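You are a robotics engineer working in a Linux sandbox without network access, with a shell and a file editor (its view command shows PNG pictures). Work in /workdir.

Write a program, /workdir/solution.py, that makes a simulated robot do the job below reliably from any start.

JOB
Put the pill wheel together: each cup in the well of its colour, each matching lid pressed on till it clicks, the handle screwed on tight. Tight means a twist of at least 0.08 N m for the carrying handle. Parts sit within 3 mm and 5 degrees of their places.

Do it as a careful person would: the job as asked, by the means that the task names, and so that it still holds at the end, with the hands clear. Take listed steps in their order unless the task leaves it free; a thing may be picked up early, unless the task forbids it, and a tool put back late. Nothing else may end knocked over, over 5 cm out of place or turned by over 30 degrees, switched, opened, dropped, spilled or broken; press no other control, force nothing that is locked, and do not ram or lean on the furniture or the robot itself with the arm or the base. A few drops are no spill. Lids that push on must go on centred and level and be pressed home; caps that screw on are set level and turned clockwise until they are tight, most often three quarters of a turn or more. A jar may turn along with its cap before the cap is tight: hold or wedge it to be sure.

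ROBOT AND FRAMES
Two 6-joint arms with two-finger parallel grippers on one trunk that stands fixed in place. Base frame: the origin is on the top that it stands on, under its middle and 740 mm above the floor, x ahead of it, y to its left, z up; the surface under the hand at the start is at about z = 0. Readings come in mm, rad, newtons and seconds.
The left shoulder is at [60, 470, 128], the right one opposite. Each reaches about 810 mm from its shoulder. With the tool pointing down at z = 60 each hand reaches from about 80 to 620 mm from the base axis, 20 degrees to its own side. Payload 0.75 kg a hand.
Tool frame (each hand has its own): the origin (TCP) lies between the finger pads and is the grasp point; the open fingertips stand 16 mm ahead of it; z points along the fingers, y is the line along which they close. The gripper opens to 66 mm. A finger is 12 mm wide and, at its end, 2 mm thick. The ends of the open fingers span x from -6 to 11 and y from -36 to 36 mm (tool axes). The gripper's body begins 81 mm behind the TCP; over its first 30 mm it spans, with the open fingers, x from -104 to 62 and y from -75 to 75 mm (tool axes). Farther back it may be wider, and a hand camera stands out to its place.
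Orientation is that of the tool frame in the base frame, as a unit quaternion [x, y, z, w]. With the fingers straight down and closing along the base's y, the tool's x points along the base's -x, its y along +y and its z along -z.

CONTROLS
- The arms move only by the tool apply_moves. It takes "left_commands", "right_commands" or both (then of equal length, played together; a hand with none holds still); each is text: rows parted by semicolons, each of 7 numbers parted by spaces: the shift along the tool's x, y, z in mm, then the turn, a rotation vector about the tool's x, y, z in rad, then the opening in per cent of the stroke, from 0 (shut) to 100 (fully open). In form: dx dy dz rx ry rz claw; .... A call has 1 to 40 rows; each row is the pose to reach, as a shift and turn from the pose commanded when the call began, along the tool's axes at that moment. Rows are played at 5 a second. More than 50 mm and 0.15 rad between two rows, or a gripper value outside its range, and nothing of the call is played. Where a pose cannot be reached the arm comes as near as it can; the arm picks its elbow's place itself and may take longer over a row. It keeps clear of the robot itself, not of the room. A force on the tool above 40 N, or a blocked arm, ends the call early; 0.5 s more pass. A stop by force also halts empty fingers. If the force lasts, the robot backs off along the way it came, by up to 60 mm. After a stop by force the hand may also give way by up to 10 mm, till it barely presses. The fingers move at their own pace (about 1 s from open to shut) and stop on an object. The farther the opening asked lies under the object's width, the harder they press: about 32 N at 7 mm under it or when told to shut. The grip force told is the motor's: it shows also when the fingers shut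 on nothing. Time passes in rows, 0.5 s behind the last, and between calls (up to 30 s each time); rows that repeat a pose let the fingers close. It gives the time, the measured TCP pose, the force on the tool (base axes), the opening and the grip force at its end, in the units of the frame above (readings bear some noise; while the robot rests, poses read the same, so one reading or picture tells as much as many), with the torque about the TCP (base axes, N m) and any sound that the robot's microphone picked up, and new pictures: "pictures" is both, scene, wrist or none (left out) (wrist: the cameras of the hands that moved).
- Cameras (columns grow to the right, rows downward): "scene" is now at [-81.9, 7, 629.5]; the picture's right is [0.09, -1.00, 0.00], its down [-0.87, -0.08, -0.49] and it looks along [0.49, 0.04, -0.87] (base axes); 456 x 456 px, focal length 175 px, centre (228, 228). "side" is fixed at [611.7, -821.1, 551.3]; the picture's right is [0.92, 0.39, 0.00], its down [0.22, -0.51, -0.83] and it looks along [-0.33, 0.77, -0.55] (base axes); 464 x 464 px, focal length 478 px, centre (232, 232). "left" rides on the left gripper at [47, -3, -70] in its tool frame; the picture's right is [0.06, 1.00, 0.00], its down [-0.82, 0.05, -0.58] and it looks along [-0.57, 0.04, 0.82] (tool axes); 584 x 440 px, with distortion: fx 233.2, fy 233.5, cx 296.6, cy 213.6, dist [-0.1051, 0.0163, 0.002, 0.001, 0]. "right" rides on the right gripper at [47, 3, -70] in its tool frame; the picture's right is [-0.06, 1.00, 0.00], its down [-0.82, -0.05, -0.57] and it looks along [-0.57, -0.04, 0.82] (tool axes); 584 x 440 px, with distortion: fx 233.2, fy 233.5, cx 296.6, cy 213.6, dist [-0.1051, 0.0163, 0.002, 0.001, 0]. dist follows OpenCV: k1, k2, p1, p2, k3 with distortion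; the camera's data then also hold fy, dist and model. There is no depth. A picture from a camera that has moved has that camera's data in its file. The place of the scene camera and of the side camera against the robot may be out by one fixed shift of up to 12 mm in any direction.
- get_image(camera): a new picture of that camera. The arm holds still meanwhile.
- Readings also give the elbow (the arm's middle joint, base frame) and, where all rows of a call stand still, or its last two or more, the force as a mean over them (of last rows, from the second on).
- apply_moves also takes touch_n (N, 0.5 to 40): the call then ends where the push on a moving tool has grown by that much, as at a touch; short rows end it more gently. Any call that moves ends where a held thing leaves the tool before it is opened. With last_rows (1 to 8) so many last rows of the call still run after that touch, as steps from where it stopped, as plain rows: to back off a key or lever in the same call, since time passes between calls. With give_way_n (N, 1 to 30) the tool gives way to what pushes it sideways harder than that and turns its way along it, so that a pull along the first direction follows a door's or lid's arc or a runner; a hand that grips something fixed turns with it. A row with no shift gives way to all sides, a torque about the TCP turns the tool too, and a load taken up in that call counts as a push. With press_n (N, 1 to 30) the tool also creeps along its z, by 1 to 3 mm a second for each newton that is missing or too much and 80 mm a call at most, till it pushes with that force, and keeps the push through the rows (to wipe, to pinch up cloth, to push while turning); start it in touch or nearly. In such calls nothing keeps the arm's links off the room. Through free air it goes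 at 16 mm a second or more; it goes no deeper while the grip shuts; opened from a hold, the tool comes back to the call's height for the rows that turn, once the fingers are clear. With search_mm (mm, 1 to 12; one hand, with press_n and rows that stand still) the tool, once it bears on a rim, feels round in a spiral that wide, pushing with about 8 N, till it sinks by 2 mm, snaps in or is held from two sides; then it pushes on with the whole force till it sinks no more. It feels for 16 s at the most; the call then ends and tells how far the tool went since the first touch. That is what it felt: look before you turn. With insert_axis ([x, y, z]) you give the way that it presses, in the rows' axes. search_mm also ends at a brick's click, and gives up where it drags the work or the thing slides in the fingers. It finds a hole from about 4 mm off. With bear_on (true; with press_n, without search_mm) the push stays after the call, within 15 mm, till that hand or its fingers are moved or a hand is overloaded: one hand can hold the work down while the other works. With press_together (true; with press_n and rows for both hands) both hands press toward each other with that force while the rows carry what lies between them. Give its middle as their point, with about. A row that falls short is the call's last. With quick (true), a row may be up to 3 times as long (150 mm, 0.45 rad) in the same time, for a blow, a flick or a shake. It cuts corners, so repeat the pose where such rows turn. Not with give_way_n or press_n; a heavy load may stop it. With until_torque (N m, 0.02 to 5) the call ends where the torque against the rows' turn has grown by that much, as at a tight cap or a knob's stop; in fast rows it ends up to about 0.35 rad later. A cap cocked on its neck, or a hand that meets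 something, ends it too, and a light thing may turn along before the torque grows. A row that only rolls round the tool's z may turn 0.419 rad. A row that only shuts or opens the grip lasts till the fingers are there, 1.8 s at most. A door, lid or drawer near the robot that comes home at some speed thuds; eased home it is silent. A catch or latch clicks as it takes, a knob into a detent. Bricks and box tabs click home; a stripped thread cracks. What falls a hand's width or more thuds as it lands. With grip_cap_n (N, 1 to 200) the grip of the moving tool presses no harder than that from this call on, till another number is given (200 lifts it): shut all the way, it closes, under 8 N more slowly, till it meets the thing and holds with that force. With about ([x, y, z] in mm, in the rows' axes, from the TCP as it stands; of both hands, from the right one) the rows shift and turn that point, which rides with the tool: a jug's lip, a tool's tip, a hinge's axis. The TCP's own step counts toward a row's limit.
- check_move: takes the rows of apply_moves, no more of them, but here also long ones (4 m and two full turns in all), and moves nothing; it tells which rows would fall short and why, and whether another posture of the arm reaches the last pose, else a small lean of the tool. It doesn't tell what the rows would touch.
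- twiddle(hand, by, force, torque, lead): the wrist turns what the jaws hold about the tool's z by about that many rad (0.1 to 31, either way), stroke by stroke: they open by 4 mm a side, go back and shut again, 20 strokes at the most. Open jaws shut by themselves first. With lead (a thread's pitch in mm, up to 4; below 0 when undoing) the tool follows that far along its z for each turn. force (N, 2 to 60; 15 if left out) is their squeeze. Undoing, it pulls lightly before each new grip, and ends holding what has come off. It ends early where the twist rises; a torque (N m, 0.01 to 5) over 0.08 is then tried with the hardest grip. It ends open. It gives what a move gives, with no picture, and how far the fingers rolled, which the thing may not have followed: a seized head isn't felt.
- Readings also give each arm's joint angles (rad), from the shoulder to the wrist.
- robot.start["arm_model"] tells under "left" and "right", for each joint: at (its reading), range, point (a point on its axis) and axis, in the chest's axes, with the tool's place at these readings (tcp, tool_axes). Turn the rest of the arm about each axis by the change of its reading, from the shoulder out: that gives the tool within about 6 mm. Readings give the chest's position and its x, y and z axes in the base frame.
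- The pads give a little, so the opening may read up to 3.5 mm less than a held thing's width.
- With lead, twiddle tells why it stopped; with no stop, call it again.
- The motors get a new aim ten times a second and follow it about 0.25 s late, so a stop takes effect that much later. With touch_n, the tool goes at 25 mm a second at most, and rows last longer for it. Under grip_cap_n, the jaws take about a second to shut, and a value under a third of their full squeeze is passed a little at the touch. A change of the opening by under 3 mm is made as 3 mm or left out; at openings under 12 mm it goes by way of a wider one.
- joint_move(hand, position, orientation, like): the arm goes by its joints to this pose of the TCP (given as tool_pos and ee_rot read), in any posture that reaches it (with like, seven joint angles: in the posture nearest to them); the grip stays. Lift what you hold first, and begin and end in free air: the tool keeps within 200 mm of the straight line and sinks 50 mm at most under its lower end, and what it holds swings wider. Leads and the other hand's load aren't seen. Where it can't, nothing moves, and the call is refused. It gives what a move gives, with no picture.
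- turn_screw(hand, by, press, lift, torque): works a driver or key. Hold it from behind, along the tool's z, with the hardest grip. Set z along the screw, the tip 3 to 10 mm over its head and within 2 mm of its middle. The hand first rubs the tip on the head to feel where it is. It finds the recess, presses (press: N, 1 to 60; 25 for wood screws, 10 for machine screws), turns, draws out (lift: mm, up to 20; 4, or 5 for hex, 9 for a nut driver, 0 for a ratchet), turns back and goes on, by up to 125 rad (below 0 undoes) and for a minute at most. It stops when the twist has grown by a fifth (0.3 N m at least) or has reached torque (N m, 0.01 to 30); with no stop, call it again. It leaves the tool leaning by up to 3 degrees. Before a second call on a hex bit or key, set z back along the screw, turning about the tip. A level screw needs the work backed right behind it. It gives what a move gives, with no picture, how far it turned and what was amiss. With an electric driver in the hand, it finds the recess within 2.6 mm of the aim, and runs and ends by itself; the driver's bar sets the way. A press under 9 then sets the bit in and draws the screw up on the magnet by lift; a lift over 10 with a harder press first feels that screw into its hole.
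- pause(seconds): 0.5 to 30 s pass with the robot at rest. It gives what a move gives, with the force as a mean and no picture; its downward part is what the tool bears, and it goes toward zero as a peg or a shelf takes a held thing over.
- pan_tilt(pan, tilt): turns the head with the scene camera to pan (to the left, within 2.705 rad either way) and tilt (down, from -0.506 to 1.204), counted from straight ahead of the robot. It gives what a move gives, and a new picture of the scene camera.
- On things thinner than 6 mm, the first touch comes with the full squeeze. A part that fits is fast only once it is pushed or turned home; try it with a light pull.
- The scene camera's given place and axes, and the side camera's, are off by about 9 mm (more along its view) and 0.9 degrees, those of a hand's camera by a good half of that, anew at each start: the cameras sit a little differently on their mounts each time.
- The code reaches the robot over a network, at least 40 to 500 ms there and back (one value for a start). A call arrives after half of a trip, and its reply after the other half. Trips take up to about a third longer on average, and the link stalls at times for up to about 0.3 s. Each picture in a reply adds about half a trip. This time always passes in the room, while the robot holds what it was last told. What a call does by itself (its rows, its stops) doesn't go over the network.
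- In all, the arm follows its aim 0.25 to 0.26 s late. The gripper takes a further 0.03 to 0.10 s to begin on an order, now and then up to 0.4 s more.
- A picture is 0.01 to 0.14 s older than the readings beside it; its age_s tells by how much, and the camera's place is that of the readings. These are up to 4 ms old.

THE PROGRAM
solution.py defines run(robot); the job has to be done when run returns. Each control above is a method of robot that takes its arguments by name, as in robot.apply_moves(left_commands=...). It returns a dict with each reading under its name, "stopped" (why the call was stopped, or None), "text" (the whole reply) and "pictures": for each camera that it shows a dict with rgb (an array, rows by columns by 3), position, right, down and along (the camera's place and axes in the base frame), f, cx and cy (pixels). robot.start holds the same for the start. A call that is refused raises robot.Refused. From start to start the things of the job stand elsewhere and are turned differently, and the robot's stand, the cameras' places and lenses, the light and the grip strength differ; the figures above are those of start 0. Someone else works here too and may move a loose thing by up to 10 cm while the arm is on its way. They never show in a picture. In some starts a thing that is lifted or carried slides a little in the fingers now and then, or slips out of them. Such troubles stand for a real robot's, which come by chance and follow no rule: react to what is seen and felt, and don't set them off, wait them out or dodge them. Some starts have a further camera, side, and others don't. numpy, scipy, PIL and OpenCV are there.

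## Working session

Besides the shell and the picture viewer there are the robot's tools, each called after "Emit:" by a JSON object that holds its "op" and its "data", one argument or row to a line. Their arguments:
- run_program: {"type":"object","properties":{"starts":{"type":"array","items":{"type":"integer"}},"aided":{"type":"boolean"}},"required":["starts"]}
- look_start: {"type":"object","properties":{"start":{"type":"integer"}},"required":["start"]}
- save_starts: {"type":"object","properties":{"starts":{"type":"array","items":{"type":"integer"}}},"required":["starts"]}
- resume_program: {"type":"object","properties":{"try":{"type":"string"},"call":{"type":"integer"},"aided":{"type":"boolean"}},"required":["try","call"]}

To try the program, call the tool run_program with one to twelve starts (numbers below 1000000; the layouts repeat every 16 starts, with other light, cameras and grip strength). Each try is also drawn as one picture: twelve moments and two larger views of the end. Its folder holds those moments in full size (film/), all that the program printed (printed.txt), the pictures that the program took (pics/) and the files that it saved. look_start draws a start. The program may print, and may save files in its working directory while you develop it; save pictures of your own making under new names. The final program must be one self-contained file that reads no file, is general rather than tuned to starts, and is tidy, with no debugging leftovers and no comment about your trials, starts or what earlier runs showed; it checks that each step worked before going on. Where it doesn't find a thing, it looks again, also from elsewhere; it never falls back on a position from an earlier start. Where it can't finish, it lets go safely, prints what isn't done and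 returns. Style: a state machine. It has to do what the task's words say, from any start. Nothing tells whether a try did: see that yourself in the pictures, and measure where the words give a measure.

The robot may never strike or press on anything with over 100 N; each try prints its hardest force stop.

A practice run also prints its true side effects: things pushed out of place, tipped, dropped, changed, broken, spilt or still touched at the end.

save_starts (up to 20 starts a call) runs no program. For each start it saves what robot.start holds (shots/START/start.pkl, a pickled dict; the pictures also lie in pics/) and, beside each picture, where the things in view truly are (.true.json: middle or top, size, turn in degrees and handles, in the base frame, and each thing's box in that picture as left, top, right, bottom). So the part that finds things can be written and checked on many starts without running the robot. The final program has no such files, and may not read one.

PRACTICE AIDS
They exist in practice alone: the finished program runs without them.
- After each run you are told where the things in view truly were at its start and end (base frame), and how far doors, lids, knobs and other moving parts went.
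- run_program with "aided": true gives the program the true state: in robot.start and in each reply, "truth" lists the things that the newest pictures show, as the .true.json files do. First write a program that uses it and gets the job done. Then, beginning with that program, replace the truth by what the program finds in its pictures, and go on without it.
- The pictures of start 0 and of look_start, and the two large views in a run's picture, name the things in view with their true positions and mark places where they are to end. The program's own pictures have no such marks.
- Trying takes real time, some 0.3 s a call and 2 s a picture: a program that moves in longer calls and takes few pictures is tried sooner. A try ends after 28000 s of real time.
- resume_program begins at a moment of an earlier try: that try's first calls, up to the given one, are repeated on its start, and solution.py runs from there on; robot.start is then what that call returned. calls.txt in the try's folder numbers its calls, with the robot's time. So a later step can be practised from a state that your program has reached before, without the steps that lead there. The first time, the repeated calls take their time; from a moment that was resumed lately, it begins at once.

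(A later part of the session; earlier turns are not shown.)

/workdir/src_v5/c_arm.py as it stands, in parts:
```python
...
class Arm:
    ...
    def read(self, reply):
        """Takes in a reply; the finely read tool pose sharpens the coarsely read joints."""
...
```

```bash
cd /workdir && cat src/d_table.py src/e_plan.py
```

```text
# ---------------------------------------------------------------- the table

Reading = namedtuple("Reading", "score part frame")


def apart(readings):
    """Whether the readings of a cup and a lid can both be true."""
    middles = [middle_of(reading.part, reading.frame) for reading in readings]
    return len(middles) < 2 or norm((middles[0] - middles[1])[:2]) > 28


class Table:
    """What is known of the things on the table."""

    def __init__(self, tracker):
        self.tracker = tracker
        self.loose = {}  # the poses of the parts that are still to be fitted
        self.strays = {}  # of those that have fallen onto the wheel, the poses in its frame
        self.laid_down = set()  # those that lie on a spot chosen for them
        self.fitted = set()
        self.unpressed, self.askew = set(), set()  # fitted lids that have to be pressed
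        self.sheets = []  # the outlines of the instruction sheets
        self.mirages = []  # where a part seemed to be, but was not

    def seat(self, part, wheel=None):
        return (self.tracker.wheel() if wheel is None else wheel) @ pose(seat_of(part))

    def undone(self):
        return [part for part in PARTS if part not in self.fitted - self.unpressed - self.askew]

    def uppermost(self):
        """The cups and lids in the wheel that have nothing on top."""
        covered = {Part("cup", part.colour) for part in self.fitted if part.kind == "lid"}
        return self.fitted - covered - {HANDLE}

    def note_stray(self, part, frame=None):
        """Notes a part that has fallen onto the wheel; without a pose, just above its own place."""
        frame = pose(seat_of(part) + 4 * UP) if frame is None else frame
        self.strays[part], self.loose[part] = frame, self.tracker.wheel() @ frame

    def forget(self, part):
        """Drops what is known of a loose part's place."""
        self.loose.pop(part, None)
        self.strays.pop(part, None)
        self.laid_down.discard(part)

    def turn_over(self, part):
        """Notes that a part has its ends the other way round."""
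        for poses in (self.loose, self.strays):
            if part in poses:
                poses[part] = end_over_end(part.kind, poses[part])

    def miss(self, part):
        """Notes that a part is not where it seemed to be."""
        self.mirages.append((part, middle_of(part, self.loose[part])))
        self.forget(part)

    def obstacles(self, but=None):
        """Upright cylinders as rows of x, y, radius and height, without one part and its well."""
        wheel = self.tracker.wheel()
        rows = list(ROBOT_BODY) + [(*wheel[:2, 3], PLATE_RADIUS, PLATE_TOP)]
        if but in self.strays:
            rows += [(x, y, RING_OUTER, RING_TOP) for x, y, _ in carry(wheel, WELLS)]
            rows.append((*wheel[:2, 3], STUD_RADIUS, STUD_TOP))
        for part in PARTS:
            kind = part.kind
            if part in self.fitted and (but in self.strays or part.colour != getattr(but, "colour", None)):
                foot = self.seat(part)[:3, 3]
                rows.append((*foot[:2], RADIUS[kind], foot[2] + HEIGHT[kind]))
            elif part in self.loose and part != but:
                frame = self.loose[part]
                top = carry(frame, lathe(PROFILES[kind]))[:, 2].max()
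                rows += [(*carry(frame, UP * HEIGHT[kind] * share)[:2], RADIUS[kind], top) for share in (0.15, 0.5, 0.85)]
        for outline in self.sheets:
            front = outline[:, 0].min()
            rows += [(front + back, y, 30, height) for back, height in ((25, 70), (70, 150), (115, 260))
                     for y in np.arange(outline[:, 1].min(), outline[:, 1].max() + 20, 40)]
        return np.array(rows)

    def shares(self, views, part):
        """How much of what only this part would cover has its colour, in each view that shows that."""
        shares = []
        for picture, wheel in views:
            others = wells_mask(picture, wheel, self.fitted - {part})
            own = body_mask(picture, self.seat(part, wheel), body_of(part))
            telling = morph(own & ~others & (picture.hidden == 0), cv2.MORPH_ERODE, 3) > 0
            if telling.sum() > 25:
                coloured = (picture.off_hue[..., part.colour] < 40) & (picture.saturation > 0.17)
                shares.append(coloured[telling].mean())
        return np.array(shares)

    def overhang(self, picture, wheel, part):
        """How much of a fitted part shows beside its place in the wheel."""
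        near, far = (picture.cover(carry(self.seat(part, wheel), padded(part.kind, margin)),
                                   np.zeros_like(picture.hidden)) for margin in (2, 14))
        known = morph(wells_mask(picture, wheel, self.fitted) | picture.hidden, cv2.MORPH_DILATE, 5)
        return np.sum(picture.classes[far > (near | known)] == part.colour) / max(near.sum(), 500)

    def leans(self, views, part):
        """Whether a fitted part stands askew. A cup can't be judged with its loose lid near it."""
        lid = Part("lid", part.colour)
        telling = part == lid or (lid in self.loose and norm((self.loose[lid] - self.seat(lid))[:2, 3]) > 125)
        return telling and any(self.overhang(*view, part) > 0.07 for view in views)

    def evidence(self, picture, wheel, part):
        """How much each pixel speaks for or against a stray cup's or lid's lying there."""
        own = morph(picture.faint_classes == part.colour, cv2.MORPH_CLOSE, 7)
        known = body_mask(picture, wheel, wheel_bodies(self.fitted)[part.colour])
        for other, frame in self.loose.items():
            if other.colour == part.colour:
                picture.cover(carry(frame, padded(other.kind, 12)), known)
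        against = np.where(picture.classes == WHITE, -1.0, -0.25)
        evidence = np.where(own, 1.0 - morph(known, cv2.MORPH_DILATE, 3), against)
        return evidence * (picture.hidden == 0) * (picture.value > 0.4 * picture.level)

    def edges(self, picture, wheel):
        """Which way, and how surely, the picture gets paler at each pixel but those of the wells."""
        pale = np.log(blurred(picture.rgb, 1.0).min(2) + 0.2 * picture.level)
        slope = np.dstack(np.gradient(pale)[::-1])
        wells = wells_mask(picture, wheel, self.fitted)
        covered = morph(morph(wells & (picture.classes == WHITE), cv2.MORPH_OPEN, 11), cv2.MORPH_DILATE, 15)
        known = morph((wells > covered) | picture.hidden, cv2.MORPH_DILATE, 5)
        return slope * (np.pad(1 - known[1:-1, 1:-1], 1) / (norm(slope) + 0.03))[..., None]

    def stray_in(self, views, part):
        """The pose in the wheel's frame of a part that these views show lying on it, or None."""
        clues = []
        for picture, wheel in views:
            signs = self.edges(picture, wheel) if part == HANDLE else self.evidence(picture, wheel, part)
            clues.append((picture, signs))
            picture.frame = inverse(wheel) @ picture.frame
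        find = find_stray_handle if part == HANDLE else find_stray
        return find(clues, part) if len(clues) > 1 else None

    def hide_wells(self, picture, wheel=None):
        """Hides the wells with what they hold, against which no outline can be trusted."""
        wheel = self.tracker.wheel() if wheel is None else wheel
        for colour, well in enumerate(WELLS):
            top = max([RING_TOP] + [seat_of(part)[2] + HEIGHT[part.kind] for part in self.fitted if part.colour == colour])
            picture.cover(carry(wheel, np.vstack([circle(RING_OUTER + 1.5, z, well) for z in (PLATE_TOP, top + 1)])))

    def hide_known(self, picture):
        """Hides the wheel and the sheet, whose colours could be taken for loose parts."""
        wheel = self.tracker.wheel()
        slack = 0.015 * norm(picture.frame[:3, 3] - wheel[:3, 3])
        shapes = [lathe(((PLATE_RADIUS + slack, 0), (PLATE_RADIUS + slack, RING_TOP)))]
        shapes += [lathe([(RADIUS[part.kind] + slack, z) for z in (0, HEIGHT[part.kind] + slack)], seat_of(part))
                   for part in self.fitted]
        for shape in shapes:
            picture.cover(carry(wheel, shape))
        for outline in self.sheets:
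            picture.cover(np.c_[outline, np.zeros(len(outline))])

    def note(self, picture, around=None):
        """Updates the places of the loose parts in a head picture, or in a hand picture round a spot.

        Returns the parts that it found.
        """
        self.hide_known(picture)
        seen = set()
        sought = [part for part in PARTS if part not in self.fitted and part not in self.strays]
        for colour in {part.colour for part in sought}:
            wanted = [part for part in sought if part.colour == colour]
            found = [(blob, faint) for faint in (False, True) for blob in blobs(picture, colour, faint)]
            options = [[None, *filter(None, (self.reading(picture, *patch, part, around) for patch in found))]
                       for part in wanted]
            choices = ([reading for reading in choice if reading] for choice in product(*options))
            best = max(filter(apart, choices), key=lambda choice: sum(reading.score for reading in choice))
            for _, part, frame in best:
                same_way = part == HANDLE or frame[:, 2] @ self.loose.get(part, frame)[:, 2] > -0.5
                self.loose[part] = frame if same_way else end_over_end(part.kind, frame)
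                seen.add(part)
        return seen

    def reading(self, picture, blob, faint, part, around):
        """How well a blob passes for a part, and the part's pose; None if it doesn't."""
        close, spot = around is not None, picture.on_level(centroid(blob), 15.0)
        moved = norm((spot - middle_of(part, self.loose[part]))[:2]) if part in self.loose else 0.0
        if not on_table(spot) or (close and (norm((spot - around)[:2]) > 170 or moved > 170)):
            return None
        overlap, frame = match_part(picture, blob, part, may_lie=close or part == HANDLE)
        least = (0.7 if part == HANDLE else 0.8) if close else 0.5
        brighter = np.log(np.median(picture.value[blob > 0]) / picture.level).clip(-0.6, 0.6)
        score = overlap - 0.7 - 0.15 * faint + 0.5 * plain_around(picture, blob)
        score += 0.3 * brighter * (-1 if part.kind == "cup" else 1)
        if close:
            score += 0.15 * (moved < 35)
        else:
            score -= 0.3 * remote(spot)
            visits = sum(other == part and norm(middle_of(part, frame) - place) < 40 for other, place in self.mirages)
            score *= max(1 - 0.5 * visits, 0)
        return Reading(score, part, frame) if score > 0 and overlap > least else None

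# ---------------------------------------------------------------- planning

Way = namedtuple("Way", "cost grip rests")  # the attitudes to lay a part down in; None for the wheel
Move = namedtuple("Move", "cost arm grip opening spin spot")  # the spot is None for the wheel
Press = namedtuple("Press", "cost arm grip tool")
Stroke = namedtuple("Stroke", "cost arm tool angle")

GRASP_HEIGHT = {"cup": 27.0, "lid": 8.0, "handle": 68.0}
CARRY_HEIGHT = 70.0
WIDE = 58.0
UPRIGHT_LEANS = np.array([0.0, 0.15, 0.3, 0.42, 0.54, 0.65, -0.15, -0.3])
RIGHTING_LEANS = np.array([0.87, 1.05, 1.25, -0.6, -0.7, -0.85, -1.0])
SIDEWAYS_LEANS = np.outer([1.57, 1.27, 1.87, 1.0, 2.15], [1, -1]).ravel()
UPRIGHT = [np.eye(4)]


def hand_points(opening):
    """Points on the fingers, the gripper's body, the camera and the wrist, in the tool frame."""
    sections = ((16, -2, 9, 3), (4, -7, 11, 8), (-10, -12, 14, 14), (-22, -16, 16, 20), (-46, -25, 29, 23))
    fingers = [(x, side * (opening / 2 + y), z) for z, low, high, thick in sections
               for x in (low, high) for y in (0, thick) for side in (-1, 1)]
    body = [(x, y, z) for x in np.linspace(-104, 62, 7) for y in np.linspace(-75, 75, 7) for z in (-81, -111)]
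    camera = [(x, y, -62) for x in (35, 62) for y in (-15, 15)]
    return np.vstack([fingers, body, camera, circle(55, -150, count=8), circle(55, -210, count=8)])


def clearance(points, obstacles):
    gaps = np.hypot(points[:, :1] - obstacles[:, 0], points[:, 1:2] - obstacles[:, 1]) - obstacles[:, 2]
    return np.maximum(gaps, points[:, 2:] - obstacles[:, 3]).min()


def grip_of(kind, lean, height=None):
    """A part's pose in the tool frame, where the fingers lean by this much against its axis."""
    on_roll_axis = kind == "handle" and lean == 0
    pad = PAD * [not on_roll_axis, 1, 1]
    return inverse(pose(UP * (height or GRASP_HEIGHT[kind])) @ hand_attitude(0, lean) @ pose(-pad))


def grip_by_ends(kind, side):
    """A part's pose in the tool frame, where it hangs between the pads by the top of its two ends."""
    tool = pose(UP * (2 * RADIUS[kind] - 7)) @ hand_attitude(side * np.pi / 2, 0) @ pose(-PAD)
    return inverse(tool) @ lying(kind, 0)


def by_ends(grip):
    return abs(grip[1, 2]) > 0.7


def gripped_at(grip):
    """How far up a part's axis the pads hold it."""
    return carry(inverse(grip), PAD)[2]


def widths(kind, grip):
    """How wide a part is between the pads, and next to them."""
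    across = 2 * radius_at(kind, gripped_at(grip) + np.array([-7, 0, 7]))
    return np.full(3, HEIGHT[kind]) if by_ends(grip) else across


def on_side(kind, grip):
    """The attitudes in which a part that is held so may be laid on its side."""
    return [lying(kind, 0) @ about_z(spin) for spin in ((0, 0.4, -0.4) if by_ends(grip) else (0, np.pi))]


def upside_down(kind):
    return [end_over_end(kind, np.eye(4))]


def hover(tool, height):
    """A pose this much higher than the tool's, and drawn back a little along the fingers."""
    back = tool @ pose(-35 * UP)
    return raised(back, height - (back - tool)[2, 3])


def turned_about(axis, angle, tool):
    return pose(axis[:3, 3]) @ about_z(angle) @ pose(-axis[:3, 3]) @ tool


def strain(arm, tool, least_bend):
    """How awkward a pose is for an arm; infinite where it can't be held well."""
    waist, shoulder, elbow, twist, pitch, roll = arm.solve(tool)
    bend = elbow - ELBOW_CRANK
    if not (least_bend < bend < 2.7 and 0.3 < pitch < 2.1 and -1.7 < shoulder < 1.15
            and abs(twist) < 2.0 and max(abs(waist), abs(roll)) < 2.9):
        return np.inf
    return (max(1 - bend, 0) / 0.2) ** 2 + (max(0.7 - pitch, 0) / 0.2) ** 2 + (twist / 0.6) ** 2 + (roll / 2.5) ** 2


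class Planner:
    """Chooses the arm, the grip and the hand's poses for the next move of one part."""

    def __init__(self, arms, table, part, failures):
        self.arms, self.table, self.part, self.failures = arms, table, part, failures
        self.obstacles = table.obstacles(but=part)
        self.least_gap = -3 if part in table.strays else 1  # among the cups the fingers may have to brush past
        self.hand = hand_points(0 if part in table.fitted else 2 * RADIUS[part.kind] + 12)

    def cost(self, arm, tool, rise, hand=None):
        """Of working at a pose that is approached from this high above."""
        total = strain(arm, tool, 0.66)
        if total == np.inf or max(strain(arm, high, 0.47) for high in (raised(tool, rise), hover(tool, rise))) == np.inf:
            return np.inf
        hand = self.hand if hand is None else hand
        points = carry(tool, hand)
        gap = min(clearance(np.vstack([points, carry(hover(tool, rise), hand)]), self.obstacles),
                  points[hand[:, 2] < -50, 2].min())
        if gap < self.least_gap or points[:, 2].min() < 0.8:
            return np.inf
        from_base = norm((carry(tool, GRIPPER_MIDDLE) - arm.shoulder[:3, 3])[:2])
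        total += (max(14 - gap, 0) / 3) ** 2 + (max(200 - from_base, 0) / 6) ** 2 + (tool[2, 1] / 0.1) ** 2
        return total + 10 * sum(other is arm and alike(failed, tool, 30, 0.3) for other, failed in self.failures)

    def costs(self, arm, tools, rise, hand=None, travel=0.0):
        return np.array([self.cost(arm, tool, rise, hand) + travel * min(norm(arm.solve(tool) - arm.joints), 3)
                         for tool in tools])

    def placing(self, arm, grip, spot, travel=0.0):
        """The cost and the tool's pose for putting the held part on a spot or into the wheel."""
        if spot is None and self.part == HANDLE:
            stroke = self.stroke(arm, grip, CARRY_HEIGHT - PLATE_TOP)
            return stroke.cost, stroke.tool
        frame = self.table.seat(self.part) if spot is None else spot
        middle, tool = pose(middle_of(self.part, frame)), frame @ inverse(grip)
        fall = np.clip(1 - carry(tool, self.hand)[:, 2].min(), 0, 8)  # where the fingers get down first
        tools = [turned_about(middle, yaw, raised(tool, fall)) for yaw in FULL_TURN]
        rise = CARRY_HEIGHT - frame[2, 3] * (spot is None)
        costs = self.costs(arm, tools, rise, travel=travel) + 8 * fall
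        if frame[2, 2] < 0.7:  # a lying part is most easily stood up with its top toward the arm
            way = min((other.shoulder[:3, 3] - frame[:3, 3] for other in self.arms), key=norm)
            costs += (wrap(bearing(frame[:, 2]) + FULL_TURN - bearing(way)) / 0.5) ** 2
        return costs.min(), tools[costs.argmin()]

    def best_press(self):
        """The best way to set the shut fingertips on the middle of a lid in the wheel."""
        presses = []
        for arm, lean in product(self.arms, UPRIGHT_LEANS):
            grip = inverse(pose(UP * HEIGHT["lid"]) @ hand_attitude(0, lean) @ pose(-FINGERTIP))
            cost, tool = self.placing(arm, grip, None, travel=2.0)
            presses.append(Press(cost + (lean / 0.35) ** 2, arm, grip, tool))
        return min(presses, key=lambda press: press.cost)

    def stroke(self, arm, grip, rise):
        """The longest clockwise turn that an arm can give the handle on its stud."""
        seat = self.table.seat(HANDLE)[:3, 3]
        step = 0.2
        headings = bearing(seat - arm.shoulder[:3, 3]) + np.arange(2.8, -2.9, -step)
        tools = [pose(seat) @ about_z(heading) @ inverse(grip) for heading in headings]
        costs = np.array([self.cost(arm, tool, rise) for tool in tools] + [np.inf])
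        lengths = [np.argmax(costs[first:] > 15) for first in range(len(tools))]
        first = int(np.argmax(lengths))
        angle = step * (lengths[first] - 1)
        if angle < 0.7:
            return Stroke(np.inf, arm, None, 0.0)
        return Stroke(costs[first:first + lengths[first]].mean() + 20 / angle, arm, tools[first], angle)

    def best_stroke(self):
        strokes = [self.stroke(arm, grip_of("handle", lean), 35) for arm in self.arms for lean in UPRIGHT_LEANS[:6]]
        return min(strokes, key=lambda stroke: stroke.cost + 1.5 * (norm(stroke.arm.joints - PARKED) < 0.15))

    def spots(self, arm, near, count=8):
        """Free places on the table that suit this arm and the one that is to finish the part."""
        seat = self.table.seat(self.part)[:3, 3]
        finisher = min(self.arms, key=lambda other: norm(other.shoulder[:3, 3] - seat) - 40 * (other is arm))
        grid = table_grid((290, 0), 450, 30.0).reshape(-1, 2)
        grid = grid[(grid[:, 0] > 70) & (grid[:, 0] < 540)]
        x, y, radius, height = self.obstacles.T
        free = (np.hypot(grid[:, :1] - x, grid[:, 1:] - y) - radius - 0.25 * (height.clip(60, 260) - 60)).min(1)
        costs = (np.maximum(80 - free, 0) / 15) ** 2 + norm(grid - near[:2]) / 150
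        for user in (arm, finisher):
            distance = norm(grid - user.shoulder[:2, 3])
            costs += (np.maximum(distance - 440, 0) / 70) ** 2 + (np.maximum(330 - distance, 0) / 40) ** 2
        costs[free < HEIGHT[self.part.kind] / 2 + 32] = np.inf
        while count and costs.min() < np.inf:
            place = grid[costs.argmin()]
            yield costs.min(), np.r_[place, 0]
            costs[norm(grid - place) < 50] = np.inf
            count -= 1

    def best_spot(self, arm, grip, near, rests):
        """The cost and the part's pose for laying it down in one of these attitudes."""
        options = [(cost + self.placing(arm, grip, pose(place) @ rest)[0], pose(place) @ rest)
                   for cost, place in self.spots(arm, near) for rest in rests]
        return min(options, key=lambda option: option[0], default=(np.inf, None))

    def ways(self, frame):
        """The ways to take a part that has this pose, and to put it down.

        One that is upside down is first laid on its side, and then stood up. A move that only
        takes a part elsewhere counts as a detour.
        """
        def leaning(leans, best_lean, rests, height=None):
            return [Way(((abs(wrap(lean)) - best_lean) / 0.35) ** 2, grip_of(kind, lean, height), rests)
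                    for lean in leans]

        def dearer(ways, cost):
            return [way._replace(cost=way.cost + cost) for way in ways]

        kind = self.part.kind
        sideways, low = on_side(kind, grip_of(kind, 0)), HEIGHT[kind] - GRASP_HEIGHT[kind]
        upright, righting = leaning(UPRIGHT_LEANS, 0.0, UPRIGHT), leaning(RIGHTING_LEANS, 0.9, UPRIGHT)
        end_grips = [grip_by_ends(kind, side) for side in (-1, 1) if kind != "handle"]
        level = [Way(0, grip, on_side(kind, grip)) for grip in end_grips]
        level += dearer(leaning(SIDEWAYS_LEANS, 1.6, sideways, HEIGHT[kind] / 2), 4)
        toppling = leaning(np.pi - RIGHTING_LEANS, np.pi - 0.8, sideways, low)
        inverted = leaning(np.pi - UPRIGHT_LEANS, np.pi, upside_down(kind), low)
        if self.part in self.table.strays:
            return upright + righting + dearer(level + toppling, 8) + dearer(inverted, 16)
        detour = 90 if self.part in self.table.laid_down else 24
        if frame[2, 2] > 0.7:
            return leaning(UPRIGHT_LEANS, 0.0, None) + dearer(upright, detour)
        return righting + dearer(level, detour) if frame[2, 2] > -0.7 else toppling + dearer(inverted, detour)

    def move(self, frame):
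        """The best move for the part: into the wheel if it can be, else a step toward that."""
        kind = self.part.kind
        frame = raised(frame, np.clip(-carry(frame, lathe(PROFILES[kind]))[:, 2].min(), 0, 12))
        best, least = None, np.inf
        for narrow, (cost, grip, rests), arm in product((False, True), self.ways(frame), self.arms):
            cost += 6 * narrow
            if cost >= least:
                continue
            opening = widths(kind, grip).max() + 8 if narrow else WIDE
            tools = [frame @ about_z(spin) @ inverse(grip) for spin in FULL_TURN]
            costs = cost + self.costs(arm, tools, CARRY_HEIGHT, hand_points(opening), travel=1.5)
            if costs.min() >= least:
                continue
            more, spot = ((self.placing(arm, grip, None)[0], None) if rests is None
                          else self.best_spot(arm, grip, frame[:3, 3], rests))
            if costs.min() + more < least:
                least = costs.min() + more
                best = Move(least, arm, grip, opening, FULL_TURN[costs.argmin()], spot)
        return best


def route(arm, goal, obstacles, points):
    """Joint waypoints to a goal, with a detour where the straight way comes too near something."""
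    def gap(joints):
        body = carry(arm.stated(joints + arm.errors[:6]), points)
        return min(clearance(body, obstacles), body[:, 2].min())

    def narrowest(way):
        legs = zip([arm.joints] + way, way)
        return min(gap(joints) for start, end in legs for joints in np.linspace(start, end, 14))

    def drawn_in(joints, share):
        return joints + share * (PARKED - joints) * [0, 1, 1, 1, 1, 0]

    start, middle = arm.joints, (arm.joints + goal) / 2
    ways = [[goal], [drawn_in(middle, 0.2), goal], [drawn_in(middle, 0.45), goal],
            [np.r_[start[:5], goal[5]], goal], [np.r_[goal[:5], start[5]], goal]]
    ways += [[drawn_in(start, share), drawn_in(goal, share), goal] for share in (0.25, 0.5, 1.0)]
    enough, gaps = min(gap(start) - 2, gap(goal) - 2, 14), []
    for way in ways:
        gaps.append(narrowest(way))
        if gaps[-1] >= enough:
            break
    return ways[int(np.argmax(gaps))]
```

```bash
cd /workdir && sed -n 1,370p src/f_job.py
```

```text
# ---------------------------------------------------------------- the job

SQUEEZE = {"cup": 20, "lid": 200, "handle": 200}
ENTRY = {"cup": RING_TOP - PLATE_TOP, "lid": HEIGHT["cup"] - LID_SEAT, "handle": STUD_TOP - PLATE_TOP}
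SEATED = {"cup": 5.0, "lid": 4.5, "handle": 7.5}  # how far above home a part may rest once it is in
FEELING_DEPTH = 6.0  # how far below home a hand feels for what should bear it
BEARING = 5.0  # N as read, which is more than the joints' friction shows in free air
SNUG, TIGHT = 0.085, 0.25  # N m as read; the second leaves the needed 0.08 beyond the joints' friction
VIEW_HEIGHT = 63.0
MOST_TRIES = 16


def name_of(part):
    return "handle" if part == HANDLE else f"{COLOURS[part.colour]} {part.kind}"


def resting_prior(frame, wheel):
    """How uncertain the pose of a part on the table is; next to the wheel it may lean on the plate."""
    turn = np.kron(np.eye(2), frame[:3, :3])
    tilt = 0.2 if norm((frame - wheel)[:2, 3]) < PLATE_RADIUS + 22 else 0.01
    prior = turn.T @ spread(5, 2.5, tilt, 0.15) @ turn
    prior[5], prior[:, 5], prior[5, 5] = 0, 0, 1e-8
    return prior


def held_prior(grip, slide, swing):
    """How a held part may move: it can slide between the fingers and swing about them."""
    lever = np.eye(6)
    lever[0, 4], lever[1, 3] = -gripped_at(grip), gripped_at(grip)
    sizes = [slide, slide / 5, slide, swing / 8, swing, swing / 8]
    motion = lever @ np.kron(np.eye(2), grip[:3, :3].T) * sizes
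    return motion @ motion.T


def squared(grip):
    """A grip after the pads have centred the part and squared it up."""
    point, axis = carry(grip, UP * gripped_at(grip)), grip[:3, 2]
    square = axis * ([0, 1, 0] if by_ends(grip) else [1, 0, 1])
    return pose(point * [1, 0, 1], rotation(np.cross(axis, square))) @ pose(-point) @ grip


class Job:
    """The state machine. Each state does one step, checks it and returns the next state."""

    def __init__(self, robot):
        self.robot = robot
        self.arms = [Arm(robot, name) for name in ("left", "right")]
        self.tracker = Tracker(self.arms)
        self.table = Table(self.tracker)
        self.head_shift = None
        self.tries, self.setbacks, self.presses = Counter(), Counter(), Counter()
        self.failures, self.troubles = [], 0
        self.part = self.move = self.arm = self.grip = self.goal = self.taken_at = None
        self.held, self.ends_checked = False, False
        self.uninspected = set()  # the kinds of work done since the wheel was last inspected
        self.threaded, self.strokes, self.turned = False, 0, 0.0

    # -- helpers

    def planner(self):
        return Planner(self.arms, self.table, self.part, self.failures)

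    def bulk(self, arm):
        """Points on a hand and on what it holds, in the tool frame."""
        points = [hand_points(max(arm.opening, arm.wanted_opening))]
        if self.held and arm is self.arm:
            points.append(carry(self.grip, lathe(PROFILES[self.part.kind])[::6]))
        return np.vstack(points)

    def travel(self, arm, joints, look=False):
        """Takes an arm, with what it holds, through free air."""
        if not arm.aim_known:
            arm.jump(arm.joints)
        arm.go(*route(arm, joints, self.table.obstacles(), self.bulk(arm)), look=look)

    def park(self, but=None):
        for arm in self.arms:
            if arm is not but and norm(arm.joints - PARKED) > 0.15:
                self.travel(arm, PARKED)

    def take_arm(self, arm):
        self.park(but=arm)
        self.arm = arm

    def head_picture(self, pan=0.0, tilt=1.05):
        picture = Picture(self.robot.pan_tilt(pan=pan, tilt=tilt)["pictures"]["scene"])
        if self.head_shift is not None:
            picture.frame = pose(self.head_shift) @ picture.frame
        return picture

    def spot_wheel(self):
        """Finds the wheel with the head camera. Returns the picture and the wheel's pose."""
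        self.park()
        for pan, tilt in ((0.0, 1.05), (0.3, 0.9), (-0.3, 0.9)):
            picture = self.head_picture(pan, tilt)
            wheel, scores = find_wheel(picture, (300, 0), 300, self.table.fitted)
            if np.median(scores) > 0.15:
                return picture, wheel
        raise Interrupted("the wheel is not in sight")

    def sight_wheel(self, picture):
        """The wheel's pose as the hand camera sees it, or None."""
        arm, fitted = self.arm, self.table.fitted
        if self.threaded:
            picture.cover(carry(self.table.seat(HANDLE), padded("handle", 3)))
        fit = self.tracker.see_wheel(arm, picture, wheel_bodies(fitted))
        for afresh in (False, True):
            if fit is None:
                wheel, scores = find_wheel(picture, self.tracker.wheel()[:2, 3], 120, fitted)
                if np.sum(scores > 0.3) < 3:
                    break
                self.tracker.recentre(arm, wheel, afresh)
                fit = self.tracker.see_wheel(arm, picture, wheel_bodies(fitted), (20, 12, 6, 3, 2))
        return fit and fit.frame

    def view(self, spot, height, roll):
        """Takes the hand camera to where it looks down on a spot. Returns the picture, or None."""
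        arm = self.arm
        way = spot - arm.shoulder[:3, 3]
        views = [pose(spot + UP * height) @ about_z(bearing(way)) @ pose([-back, 0, 0]) @ about_y(-0.25)
                 @ about_z(roll + turn) @ hand_attitude(0, 0) @ pose([-25, 0, 0])
                 for back in max(0.0, norm(way[:2]) - 560) + np.array([0, 25, 50]) for turn in (0, 0.4, -0.4)]
        obstacles, hand = self.table.obstacles(), hand_points(STROKE)
        for view in views:
            if strain(arm, view, 0.47) < np.inf and clearance(carry(view, hand), obstacles) > 25:
                arm.wanted_opening = STROKE
                self.travel(arm, arm.solve(view), look=True)
                return arm.picture()
        return None

    def wheel_views(self, heights, rolls):
        """Looks at the whole wheel. Returns the pictures that show it, each with its pose there."""
        views = []
        for height, roll in np.broadcast(heights, rolls):
            picture = self.view(self.tracker.wheel()[:3, 3], height, roll)
            wheel = picture and self.sight_wheel(picture)
            if wheel is not None:
                views.append((picture, wheel))
        return views

    def nearest_arm(self, spot):
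        return min(self.arms, key=lambda arm: norm(arm.shoulder[:3, 3] - spot))

    def measure_loose(self, *guesses):
        """Refines the pose of the part under the hand. Returns whether it is there."""
        part, table, picture, wheel = self.part, self.table, self.arm.picture(), self.tracker.wheel()
        if part in table.strays:
            seen = self.sight_wheel(picture)
            table.loose[part] = (wheel if seen is None else seen) @ table.strays[part]
            return True
        table.hide_wells(picture)
        fits = [fit_outline(picture, guess, resting_prior(guess, wheel), [body_of(part)], (14, 8, 4, 2, 2))
                for guess in (table.loose[part], *guesses)]
        fit = max(fits, key=lambda fit: fit.support * (fit.count >= 20))
        if fit.support < 0.55 or fit.count < 20:
            return False
        table.loose[part] = fit.frame
        return True

    def holds_part(self):
        expected = widths(self.part.kind, self.grip)
        return expected.min() - 5.5 < self.arm.opening < expected.max() + 2.5

    def measure_held(self, wheel=None):
        """Checks how the part sits in the fingers; the less it is taken to have moved, the better."""
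        arm, part, picture = self.arm, self.part, self.arm.picture()
        if not self.holds_part():
            raise Interrupted("the fingers have lost the part")
        self.table.hide_wells(picture, wheel)
        frame, best = arm.tool() @ self.grip, 0.0
        for slide, swing, reaches, doubt in ((0.02, 0.001, (2,), 0.0), (2.5, 0.004, (6, 3, 2), 0.12),
                                             (5.0, 0.16, (6, 3, 2), 0.24), (5.0, 0.16, (24, 14, 8, 4, 2, 2), 0.28)):
            if best < 1 - doubt:
                prior = held_prior(inverse(arm.tool()) @ frame, slide, swing)
                fit = fit_outline(picture, frame, prior, [body_of(part)], reaches)
                if not doubt or (fit.count >= 15 and fit.support - doubt > max(best, 0.45)):
                    best, self.grip = fit.support - doubt, inverse(arm.tool()) @ fit.frame

    def picture_past_part(self):
        """The hand camera's picture with the held part hidden."""
        picture = self.arm.picture()
        if self.held:
            picture.cover(carry(self.arm.tool() @ self.grip, padded(self.part.kind, 1)))
        return picture

    def aim_at_seat(self):
        """Looks at the wheel and the held part, and sets the goal anew. Returns how far it shifted."""
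        wheel = self.sight_wheel(self.picture_past_part())
        if self.held:
            self.measure_held(wheel)
        if wheel is None:
            return np.inf
        seat = self.table.seat(self.part, wheel)
        spin = bearing((inverse(seat) @ self.goal @ self.grip)[:, 0])
        before, self.goal = self.goal, seat @ about_z(spin) @ inverse(self.grip)
        return norm((self.goal - before)[:3, 3])

    def off_goal(self):
        """From where the held part's foot is to be, to where it is."""
        return ((self.arm.tool() - self.goal) @ self.grip)[:3, 3]

    def ease_down(self, entry=0.0, seated=0.0):
        """Lowers the part by feel, rocking it free where it catches on a rim. Returns whether it is in."""
        arm, rocks = self.arm, 0
        resting = np.clip(arm.force[2] + 2.5, BEARING, BEARING + 3)
        for _ in range(24):
            off = self.off_goal()
            if arm.force[2] < resting and off[2] > -FEELING_DEPTH:
                arm.creep(np.r_[-0.5 * off[:2] * (off[2] > entry + 1), -2.5])
            elif seated < off[2] < entry + 2 and rocks < 3:
                arm.rock()
                rocks += 1
            else:
                break
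        return self.off_goal()[2] < seated

    def push_home(self):
        """Pushes down, harder and harder, until it clicks. Returns how far above home it ended."""
        arm = self.arm
        rest, joints = arm.aim, arm.joints
        for newtons in np.arange(2.5, 45, 2.5):
            enough = arm.clicked or norm(arm.force) > 33 or self.off_goal()[2] < -2 * FEELING_DEPTH
            if enough or arm.play([rest + arm.push(newtons, joints)] * 2):
                break
        height = self.off_goal()[2]
        arm.play(arm.rows(arm.aim, rest, 30))
        return height

    def raise_part(self):
        """Takes the held part straight up to where it is carried."""
        arm = self.arm
        lowest = carry(arm.tool() @ self.grip, lathe(PROFILES[self.part.kind]))[:, 2].min()
        arm.reach(raised(arm.tool(), max(CARRY_HEIGHT - lowest, 5)), pace=20, look=True, free=False)

    def let_go(self, rise, look=False):
        """Opens the fingers and takes the hand up and away."""
        arm = self.arm
        arm.set_fingers(2 * RADIUS[self.part.kind] + 12)
        self.held, tool = False, arm.tool()
        arm.go(arm.solve(raised(tool, 30)), arm.solve(hover(tool, rise)), pace=20, look=look)

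    def failed(self, state):
        """Remembers where the hand was when a step failed, so that the next try differs."""
        if self.goal is not None:
            self.failures.append((self.arm, self.goal))
        return state

    # -- getting to know the table

    def prepare(self):
        for arm in self.arms:
            seen = self.tracker.see_fingers(arm)
            arm.jump(PARKED)
            if not seen:
                self.tracker.see_fingers(arm)
        return self.calibrate

    def calibrate(self):
        picture, wheel = self.spot_wheel()
        self.tracker.place_wheel(wheel)
        self.table.sheets = find_sheets(picture, wheel)
        for arm in self.arms:
            self.take_arm(arm)
            if len(self.wheel_views((130, 90, 100), (0.0, 1.6, -1.2))) < 2:
                raise Interrupted("the hand cameras don't find the wheel")
        picture, wheel = self.spot_wheel()
        shift = (self.tracker.wheel() - wheel)[:3, 3]
        if norm(shift) > 55:
            raise Interrupted("the wheel has been moved")
        self.head_shift = shift
        return self.survey

    def survey(self):
        picture, wheel = self.spot_wheel()
        moved = step_of(inverse(self.tracker.wheel()) @ wheel)
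        if norm(moved[:2]) > 15 or abs(moved[5]) > 0.2:
            self.tracker.place_wheel(wheel)
        self.table.sheets = find_sheets(picture, wheel) or self.table.sheets
        self.table.note(picture)
        return self.choose

    def choose(self):
        """Picks the next part. The wheel is inspected after each kind of part, and after a stray."""
        fitted = self.table.fitted
        due = (part for part in self.table.undone() if self.tries[part] < MOST_TRIES + 6 * (part in fitted)
               and (part.kind != "lid" or Part("cup", part.colour) in fitted)
               and (part != HANDLE or set(self.table.strays) <= {HANDLE}))
        self.part = part = min(due, key=lambda part: (list(PROFILES).index(part.kind), self.setbacks[part]), default=None)
        if self.uninspected - {part and part.kind}:
            return self.inspect
        if part is None:
            return self.finish
        self.uninspected.add(part.kind)
        self.tries[part] += 1
        self.ends_checked = part == HANDLE
        if part in fitted:
            return self.press
        if part == HANDLE and self.threaded:
            return self.regrip
        return self.approach if part in self.table.loose else self.search_wheel

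    def inspect(self):
        """Looks whether each well still shows what was put there, and whether that stands straight.

        A doubtful cup is sought and fitted anew; a doubtful lid is pressed, which settles it.
        """
        table = self.table
        self.take_arm(self.nearest_arm(self.tracker.wheel()[:3, 3]))
        views, doubtful = self.wheel_views(150, (0.0, 1.4, -1.4)), set()
        for part in table.uppermost():
            shares = table.shares(views, part)
            missing = any(shares < 0.3) and not any(shares > 0.6)
            if missing or (self.setbacks[part] < 2 and table.leans(views, part)):
                doubtful.add(part)
        self.setbacks.update(doubtful)
        table.askew = {part for part in doubtful if part.kind == "lid"}
        table.fitted -= doubtful - table.askew
        self.uninspected.clear()
        return self.survey if doubtful else self.choose

    def search_wheel(self):
        """Looks from several sides whether a missing part has fallen onto the wheel."""
        part, table, views = self.part, self.table, []
        for arm in self.arms:
            self.take_arm(arm)
            views += self.wheel_views(130, (1.3, -1.3))
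        in_place = 0 if part == HANDLE else min(table.shares(views, part), default=0)
        if part.kind == "lid" and in_place > 0.9 and not self.presses[part]:
            table.fitted.add(part)
            table.unpressed.add(part)
            return self.choose
        frame = table.stray_in(views, part)
        if frame is None and in_place < 0.3:
            return self.search_table
        table.note_stray(part, frame)
        return self.approach

    def search_table(self):
        """Looks for a missing part from elsewhere: with the head, then with the hands."""
        self.park()
        for pan, tilt in ((0.0, 1.2), (0.6, 0.95), (-0.6, 0.95)):
            if self.part in self.table.note(self.head_picture(pan, tilt)):
                return self.approach
        for spot in ([x, y, 0.0] for y in (400, 130, -130, -400) for x in (220, 460)):
            self.take_arm(self.nearest_arm(spot))
            picture = self.view(np.array(spot), 190, 0.0)
            if picture and self.part in self.table.note(picture, spot):
                return self.approach
        self.table.mirages.clear()
        if self.part == HANDLE:  # it is hard to see where it has fallen onto its stud, so it is felt for there
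            self.table.note_stray(HANDLE)
        return self.postpone

    # -- taking a part

    def approach(self):
        """Takes a hand over the part and looks, until the part is where that hand expects it."""
        part, table, looker = self.part, self.table, None
        for _ in range(4):
            frame = table.loose[part]
            middle = middle_of(part, frame)
            look_from_afar = remote(middle) and not looker
            self.move = move = None if look_from_afar else self.planner().move(frame)
            if move:
                self.goal = frame @ about_z(move.spin) @ inverse(move.grip)
                if move.arm is looker and alike(hover(self.goal, VIEW_HEIGHT), looker.tool(), 40, 0.6):
                    return self.grasp if self.ends_checked else self.check_ends
                self.take_arm(move.arm)
                move.arm.wanted_opening = WIDE
```

```bash
cd /workdir && sed -n 371,720p src/f_job.py
```

```text
                self.travel(move.arm, move.arm.solve(hover(self.goal, VIEW_HEIGHT)), look=True)
            elif looker:
                return self.postpone
            else:
                self.take_arm(self.nearest_arm(middle))
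                if not self.view(middle, 135, 0.0):
                    table.miss(part)
                    return self.survey
            looker, noted = self.arm, part in table.note(self.arm.picture(), middle)
            guesses = [frame, end_over_end(part.kind, frame)] if part == HANDLE and frame[2, 2] < 0.7 else [frame]
            if not self.measure_loose(*guesses) and not noted:
                table.miss(part)
                return self.failed(self.survey)
        return self.choose

    def postpone(self):
        """Leaves a part that can't be found or taken now until the others of its kind are done."""
        self.setbacks[self.part] += 1
        self.tries[self.part] += 3
        return self.survey

    def check_ends(self):
        """Looks whether a cup or lid has its top where its pose has it, from the side if need be."""
        part, table, self.ends_checked = self.part, self.table, True
        for aside in (0, 90, -90):
            frame = table.loose[part]
            if aside and not (self.view(middle_of(part, frame) + aside * frame[:3, 2] * [1, 1, 0], 75, 0.0)
                              and self.measure_loose()):
                continue
            picture, frame = self.arm.picture(), table.loose[part]
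            for end, is_top in ((frame, True), (end_over_end(part.kind, frame), False)):
                shown = shows_top(picture, part.kind, end)
                if shown == is_top:
                    return self.grasp
                if shown is not None:
                    table.turn_over(part)
                    return self.approach
        return self.grasp

    def grasp(self):
        arm, part, move = self.arm, self.part, self.move
        top = carry(self.table.loose[part], lathe(PROFILES[part.kind]))[:, 2].max()
        above, arm.wanted_opening = top + 12 - carry(self.goal, FINGERTIP)[2], move.opening
        self.travel(arm, arm.solve(raised(self.goal, max(above, 45))))
        for height, pace in ((above, 15), (0, 8), (0, 4)):
            arm.reach(raised(self.goal, height), pace=pace, look=True, free=height > 0)
            if not self.measure_loose():
                self.table.miss(part)
                return self.failed(self.back_off)
            self.goal = self.table.loose[part] @ about_z(move.spin) @ inverse(move.grip)
            if height == 0 and (np.abs((inverse(self.goal) @ arm.tool())[:3, 3]) < [2, 3, 2]).all():
                break
        arm.set_fingers(0, SQUEEZE[part.kind], look=True)
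        self.grip = squared(inverse(arm.tool()) @ self.table.loose[part] @ about_z(move.spin))
        stray = part in self.table.strays
        self.table.forget(part)
        if not self.holds_part():
            return self.failed(self.back_off)
        self.held, self.taken_at = True, arm.tool()
        self.measure_held()
        return self.work_free if stray else self.lift

    def work_free(self):
        """Draws a stray part away from the cups beside it, so that none is lifted along with it."""
        arm, obstacles = self.arm, self.table.obstacles()
        points = carry(raised(arm.tool(), 12), self.bulk(arm))
        shift = max(lathe(((0, 4), (3, 4), (7, 4))), key=lambda shift: clearance(points + shift, obstacles))
        arm.reach(pose(shift) @ arm.tool(), pace=4, free=False)
        self.uninspected.add("stray")
        return self.lift

    def lift(self):
        self.raise_part()
        self.measure_held()
        return self.deliver if self.move.spot is None else self.carry_to_spot

    def back_off(self):
        """Opens the hand where it is and takes it up, clear of everything."""
        arm = self.arm
        if self.part:
            arm.set_fingers(max(arm.opening, 2 * RADIUS[self.part.kind] + 12))
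        self.held, tool = False, arm.tool()
        if tool[2, 3] < 150:
            arm.reach(hover(tool, max(85 - tool[2, 3], 35)), pace=15, free=False)
        return self.survey

    # -- putting it on the table

    def carry_to_spot(self):
        """Carries the part over a free spot, where the other hand or a better grip can take it."""
        arm, part, spot = self.arm, self.part, self.move.spot
        cost, self.goal = self.planner().placing(arm, self.grip, spot, travel=1.0)
        if cost == np.inf:
            return self.put_aside
        frame = self.goal @ self.grip
        self.travel(arm, arm.solve(hover(self.goal, CARRY_HEIGHT)), look=True)
        self.measure_held()
        self.table.note(self.picture_past_part(), spot[:3, 3])
        self.table.forget(part)
        if clearance(carry(frame, lathe(PROFILES[part.kind])), self.table.obstacles()) < 15:
            return self.put_aside
        self.goal = frame @ inverse(self.grip)
        return self.set_down

    def put_aside(self):
        """Finds a spot for a held part that can't go where it was meant to, or else takes it back."""
        arm, part = self.arm, self.part
        self.tries[part] += 1
        for rests in (UPRIGHT, on_side(part.kind, self.grip), upside_down(part.kind)):
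            cost, spot = self.planner().best_spot(arm, self.grip, arm.tool()[:3, 3], rests)
            if cost < 100 and self.tries[part] <= MOST_TRIES + 2:
                self.move = self.move._replace(spot=spot)
                return self.carry_to_spot
        self.goal = self.taken_at
        self.travel(arm, arm.solve(raised(self.goal, CARRY_HEIGHT)))
        return self.set_down

    def set_down(self):
        arm = self.arm
        arm.go(arm.solve(raised(self.goal, 45)), arm.solve(raised(self.goal, 8)), pace=12)
        self.ease_down()
        self.table.loose[self.part] = self.goal @ self.grip
        self.table.laid_down.add(self.part)
        self.let_go(CARRY_HEIGHT)
        return self.choose

    # -- putting it into the wheel

    def deliver(self):
        """Carries the part over its place in the wheel."""
        arm, rise = self.arm, CARRY_HEIGHT - seat_of(self.part)[2]
        for _ in range(4):
            cost, self.goal = self.planner().placing(arm, self.grip, None, travel=1.0)
            if cost == np.inf:
                break
            self.travel(arm, arm.solve(hover(self.goal, rise)), look=True)
            shift = self.aim_at_seat()
            if shift < 15:
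                return self.insert
            if shift == np.inf:
                self.tracker.place_wheel(self.spot_wheel()[1])
        return self.put_aside

    def insert(self):
        arm, kind = self.arm, self.part.kind
        entry, rise = ENTRY[kind], CARRY_HEIGHT - seat_of(self.part)[2]
        arm.clicked = False
        arm.reach(raised(self.goal, max(rise - 12, entry + 16)), pace=15)
        for _ in range(3):
            arm.reach(raised(self.goal, entry + 9), pace=10, look=True)
            if self.aim_at_seat() > 8:
                self.raise_part()
                self.tries[self.part] += 1
                return self.deliver if self.tries[self.part] < MOST_TRIES else self.put_aside
            arm.reach(raised(self.goal, entry + 4), pace=4)
            if self.ease_down(entry, SEATED[kind]):
                return self.start_thread if self.part == HANDLE else self.release
            arm.reach(raised(self.goal, entry + 16), pace=10, free=False)
        self.raise_part()
        return self.failed(self.put_aside)

    def release(self):
        """Lets the part go, and looks whether it has stayed in its place."""
        arm, part, table = self.arm, self.part, self.table
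        self.let_go(CARRY_HEIGHT, look=True)
        table.fitted.add(part)
        table.unpressed.discard(part)
        if part.kind == "lid" and not arm.clicked:
            table.unpressed.add(part)
        self.tracker.loosen_wheel(0.7, 0.007)
        picture = arm.picture()
        wheel = self.sight_wheel(picture)
        return self.inspect if wheel is None or any(table.shares([(picture, wheel)], part) < 0.3) else self.choose

    def press(self):
        """Presses a lid home with the shut fingertips. One that is gone or stays high is put on anew."""
        part, table = self.part, self.table
        cost, arm, self.grip, self.goal = self.planner().best_press()
        if cost == np.inf:
            return self.survey
        self.take_arm(arm)
        arm.set_fingers(0)
        self.travel(arm, arm.solve(hover(self.goal, 30)), look=True)
        shift = self.aim_at_seat()
        if shift > 15:
            return self.survey if shift == np.inf else self.choose
        arm.clicked = False
        arm.go(arm.solve(raised(self.goal, 20)), arm.solve(raised(self.goal, 8)), pace=10)
        self.ease_down()
        height = self.push_home()
        self.presses[part] += 1
        self.tries[part] += not arm.clicked
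        third = self.presses[part] % 3 == 0
        if arm.clicked or (third and abs(height) < 3):
            table.unpressed.discard(part)
        elif height < -2 * FEELING_DEPTH or (third and part in table.unpressed):
            table.fitted.remove(part)
        table.askew.discard(part)
        arm.reach(hover(self.goal, 55), pace=15, free=False)
        return self.choose if arm.clicked else self.failed(self.inspect)

    # -- the handle

    def turned_by(self, angle):
        """The tool's pose after a further clockwise turn of the handle."""
        tool = self.arm.tool()
        if tool[2, 2] < -0.998:  # the wrist's roll alone does it, which keeps the push steady
            return tool @ about_z(angle)
        return turned_about(tool @ self.grip @ pose(UP * GRASP_HEIGHT["handle"]), -angle, tool)

    def room_to_turn(self):
        arm, planner = self.arm, self.planner()
        angle, roll = 0.0, arm.joints[5]
        while angle < 5.6:
            ahead = self.turned_by(angle + 0.1)
            if planner.cost(arm, ahead, 35) > 25 or arm.solve(ahead)[5] < roll - 1:
                break
            angle, roll = angle + 0.1, arm.solve(ahead)[5]
        return angle

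    def turn_handle(self, angle, **options):
        """Turns the handle clockwise, while pressing the wheel onto the table so that it stays put."""
        arm = self.arm
        angles = np.linspace(0, angle, 2 + int(abs(angle) / 0.08))
        path = [self.turned_by(share) for share in angles]
        stopped = arm.follow(path[1:], 8, **options)
        self.turned += angles[np.argmin([norm(arm.solve(tool) - arm.joints) for tool in path])]
        if stopped and "torque" not in stopped:
            raise Interrupted(stopped)

    def start_thread(self):
        self.threaded, self.strokes, self.turned = True, 0, 0.0
        return self.screw

    def screw(self):
        """One stroke. Wherever the twist seems to rise, a small turn feels whether it truly does."""
        for _ in range(12):
            room = self.room_to_turn()
            if room < 0.15:
                break
            self.turn_handle(0.07)
            if self.arm.torque[2] > SNUG:
                return self.tighten
            self.turn_handle(room - 0.07, until_torque=0.07)
        return self.next_stroke

    def tighten(self):
        """Turns on in small steps until the twist is well over what is needed."""
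        arm, slack = self.arm, 0
        start, joints = arm.aim + arm.push(3, arm.joints), arm.joints
        path = [self.turned_by(angle) for angle in np.arange(0, self.room_to_turn() + 0.1, 0.012)]
        for tool in path[:60]:
            arm.drive([start + arm.solve(tool) - joints] * 2)
            slack = slack + 1 if arm.torque[2] < SNUG else 0
            if slack == 4:
                break
            if arm.torque[2] > TIGHT:
                return self.back_out if self.strokes == 0 and self.turned < 3 else self.leave_handle
        return self.screw

    def leave_handle(self):
        self.arm.creep(4 * UP)
        self.let_go(45)
        self.tracker.loosen_wheel(5, 0.15)
        self.table.fitted.add(HANDLE)
        return self.choose

    def back_out(self):
        """The handle has jammed at the start of its thread: it is turned back and set on anew."""
        self.turn_handle(-self.turned - 0.15)
        self.threaded = False
        self.raise_part()
        return self.failed(self.put_aside)

    def next_stroke(self):
        self.arm.go(self.arm.joints, free=False)
        self.let_go(35)
        self.tracker.loosen_wheel(5, 0.15)
        self.strokes += 1
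        if self.turned > 45 or self.strokes > 40:
            self.tries[HANDLE] = MOST_TRIES
            return self.choose
        return self.regrip

    def regrip(self):
        """Takes hold of the handle on the wheel for the next stroke."""
        for _ in range(4):
            stroke = self.planner().best_stroke()
            if stroke.cost == np.inf:
                break
            arm = stroke.arm
            self.take_arm(arm)
            arm.wanted_opening = 2 * RADIUS["handle"] + 16
            self.goal, self.grip = stroke.tool, inverse(stroke.tool) @ self.table.seat(HANDLE)
            self.travel(arm, arm.solve(hover(self.goal, 35)), look=True)
            shift = self.aim_at_seat()
            if shift == np.inf:
                break
            if shift < 15:
                arm.go(arm.solve(raised(self.goal, 24)), arm.solve(raised(self.goal, 2)), pace=8)
                arm.set_fingers(0, SQUEEZE["handle"])
                self.held = self.threaded = self.holds_part()
                return self.screw if self.held else self.back_off
        return self.survey

    # -- trouble and the end

    def recover(self):
        """After a move that ended early. Too much trouble winds the job up, and more ends it."""
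        if self.troubles > 40:
            return self.give_up if self.held else None
        if self.troubles > 30:
            self.tries.update(dict.fromkeys(PARTS, MOST_TRIES))
        if self.head_shift is None:
            return self.calibrate
        if self.held and not self.threaded and self.holds_part():
            self.raise_part()
            return self.failed(self.put_aside)
        self.table.forget(self.part)
        return self.failed(self.back_off)

    def give_up(self):
        """Opens a hand that can't get anywhere with what it holds."""
        self.held = False
        self.arm.set_fingers(STROKE)
        return self.finish

    def finish(self):
        self.park()
        return None


def run(robot):
    job = Job(robot)
    state = job.prepare
    while state:
        try:
            state = state()
        except (Interrupted, robot.Refused, np.linalg.LinAlgError, cv2.error) as trouble:
            print(f"Interrupted in {state.__name__}: {trouble}")
            job.troubles += 5 if "force" in str(trouble) else 1
            state = job.recover
    missing = [name_of(part) for part in job.table.undone()]
    print("Not done: " + ", ".join(missing) if missing else "The pill wheel is put together.")
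```

```bash
cd /workdir && cp -r src src_v6 && awk 'length > 120 {print FILENAME":"FNR": "length": "$0}' src/*.py; cat src/[a-z]_*.py > /tmp/sol.py; python3 -m pyflakes /tmp/sol.py 2>&1 | head; python3 -m pycodestyle --max-line-length=120 /tmp/sol.py 2>&1 | head; python3 - <<'E'
import ast,re,collections
src=open('/tmp/sol.py').read()
t=ast.parse(src)
words=collections.Counter(re.findall(r'[A-Za-z_]\w*',re.sub(r'""".*?"""','',src,flags=re.S)))
defs=set()
for n in ast.walk(t):
    if isinstance(n,(ast.FunctionDef,ast.ClassDef)): defs.add(n.name)
    if isinstance(n,ast.Name) and isinstance(n.ctx,ast.Store): defs.add(n.id)
    if isinstance(n,ast.Attribute) and isinstance(n.ctx,ast.Store): defs.add(n.attr)
print('once:',[d for d in defs if words[d]<2])
# attributes stored but never loaded
st={n.attr for n in ast.walk(t) if isinstance(n,ast.Attribute) and isinstance(n.ctx,ast.Store)}
ld={n.attr for n in ast.walk(t) if isinstance(n,ast.Attribute) and isinstance(n.ctx,ast.Load)}
print('attr never loaded',st-ld)
for f in ast.walk(t):
    if isinstance(f,ast.FunctionDef):
        s={n.id for n in ast.walk(f) if isinstance(n,ast.Name) and isinstance(n.ctx,ast.Store)}|{a.arg for a in f.args.args}
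        l={n.id for n in ast.walk(f) if isinstance(n,ast.Name) and isinstance(n.ctx,ast.Load)}
        u=s-l-{'_','self'}
        if u: print(f.name,f.lineno,u)
E
grep -n "lambda" /tmp/sol.py | grep -E "^\S+\s+\w+ = lambda"; grep -n "print\|open(" /tmp/sol.py
```

```text
src/d_table.py:74: 122:                 rows += [(*carry(frame, UP * HEIGHT[kind] * share)[:2], RADIUS[kind], top) for share in (0.15, 0.5, 0.85)]
src/d_table.py:140: 123:             top = max([RING_TOP] + [seat_of(part)[2] + HEIGHT[part.kind] for part in self.fitted if part.colour == colour])
src/e_plan.py:102: 121:         if total == np.inf or max(strain(arm, high, 0.47) for high in (raised(tool, rise), hover(tool, rise))) == np.inf:
src/f_job.py:289: 122:         self.part = part = min(due, key=lambda part: (list(PROFILES).index(part.kind), self.setbacks[part]), default=None)
python3.13: No module named pyflakes
python3.13: No module named pycodestyle
once: ['run']
attr never loaded set()
602:    match = lambda yaw: match_blob(picture, blob, body, lying(kind, yaw))
603:    overlap = lambda sighting: sighting.overlap
615:        frame = lambda step: pointing(part.kind, middle + 6 * step[:3], rotation(np.r_[0.3 * step[3:], 0]) @ axis)
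745:        value = lambda key: np.array(reply[f"{self.name}_{key}"], float)
748:        misfit = lambda d: np.r_[step_of(tool @ self.stated(joints + d)) / ([0.1] * 3 + [1e-3] * 3), d / 6e-4]
497:        footprint = np.minimum(*(top_view(picture, strength, grid, z) for z in (PLATE_TOP + 3, top)))
501:        response = cv2.filter2D(footprint, -1, kernel.astype(np.float32))
2111:            print(f"Interrupted in {state.__name__}: {trouble}")
2115:    print("Not done: " + ", ".join(missing) if missing else "The pill wheel is put together.")
```

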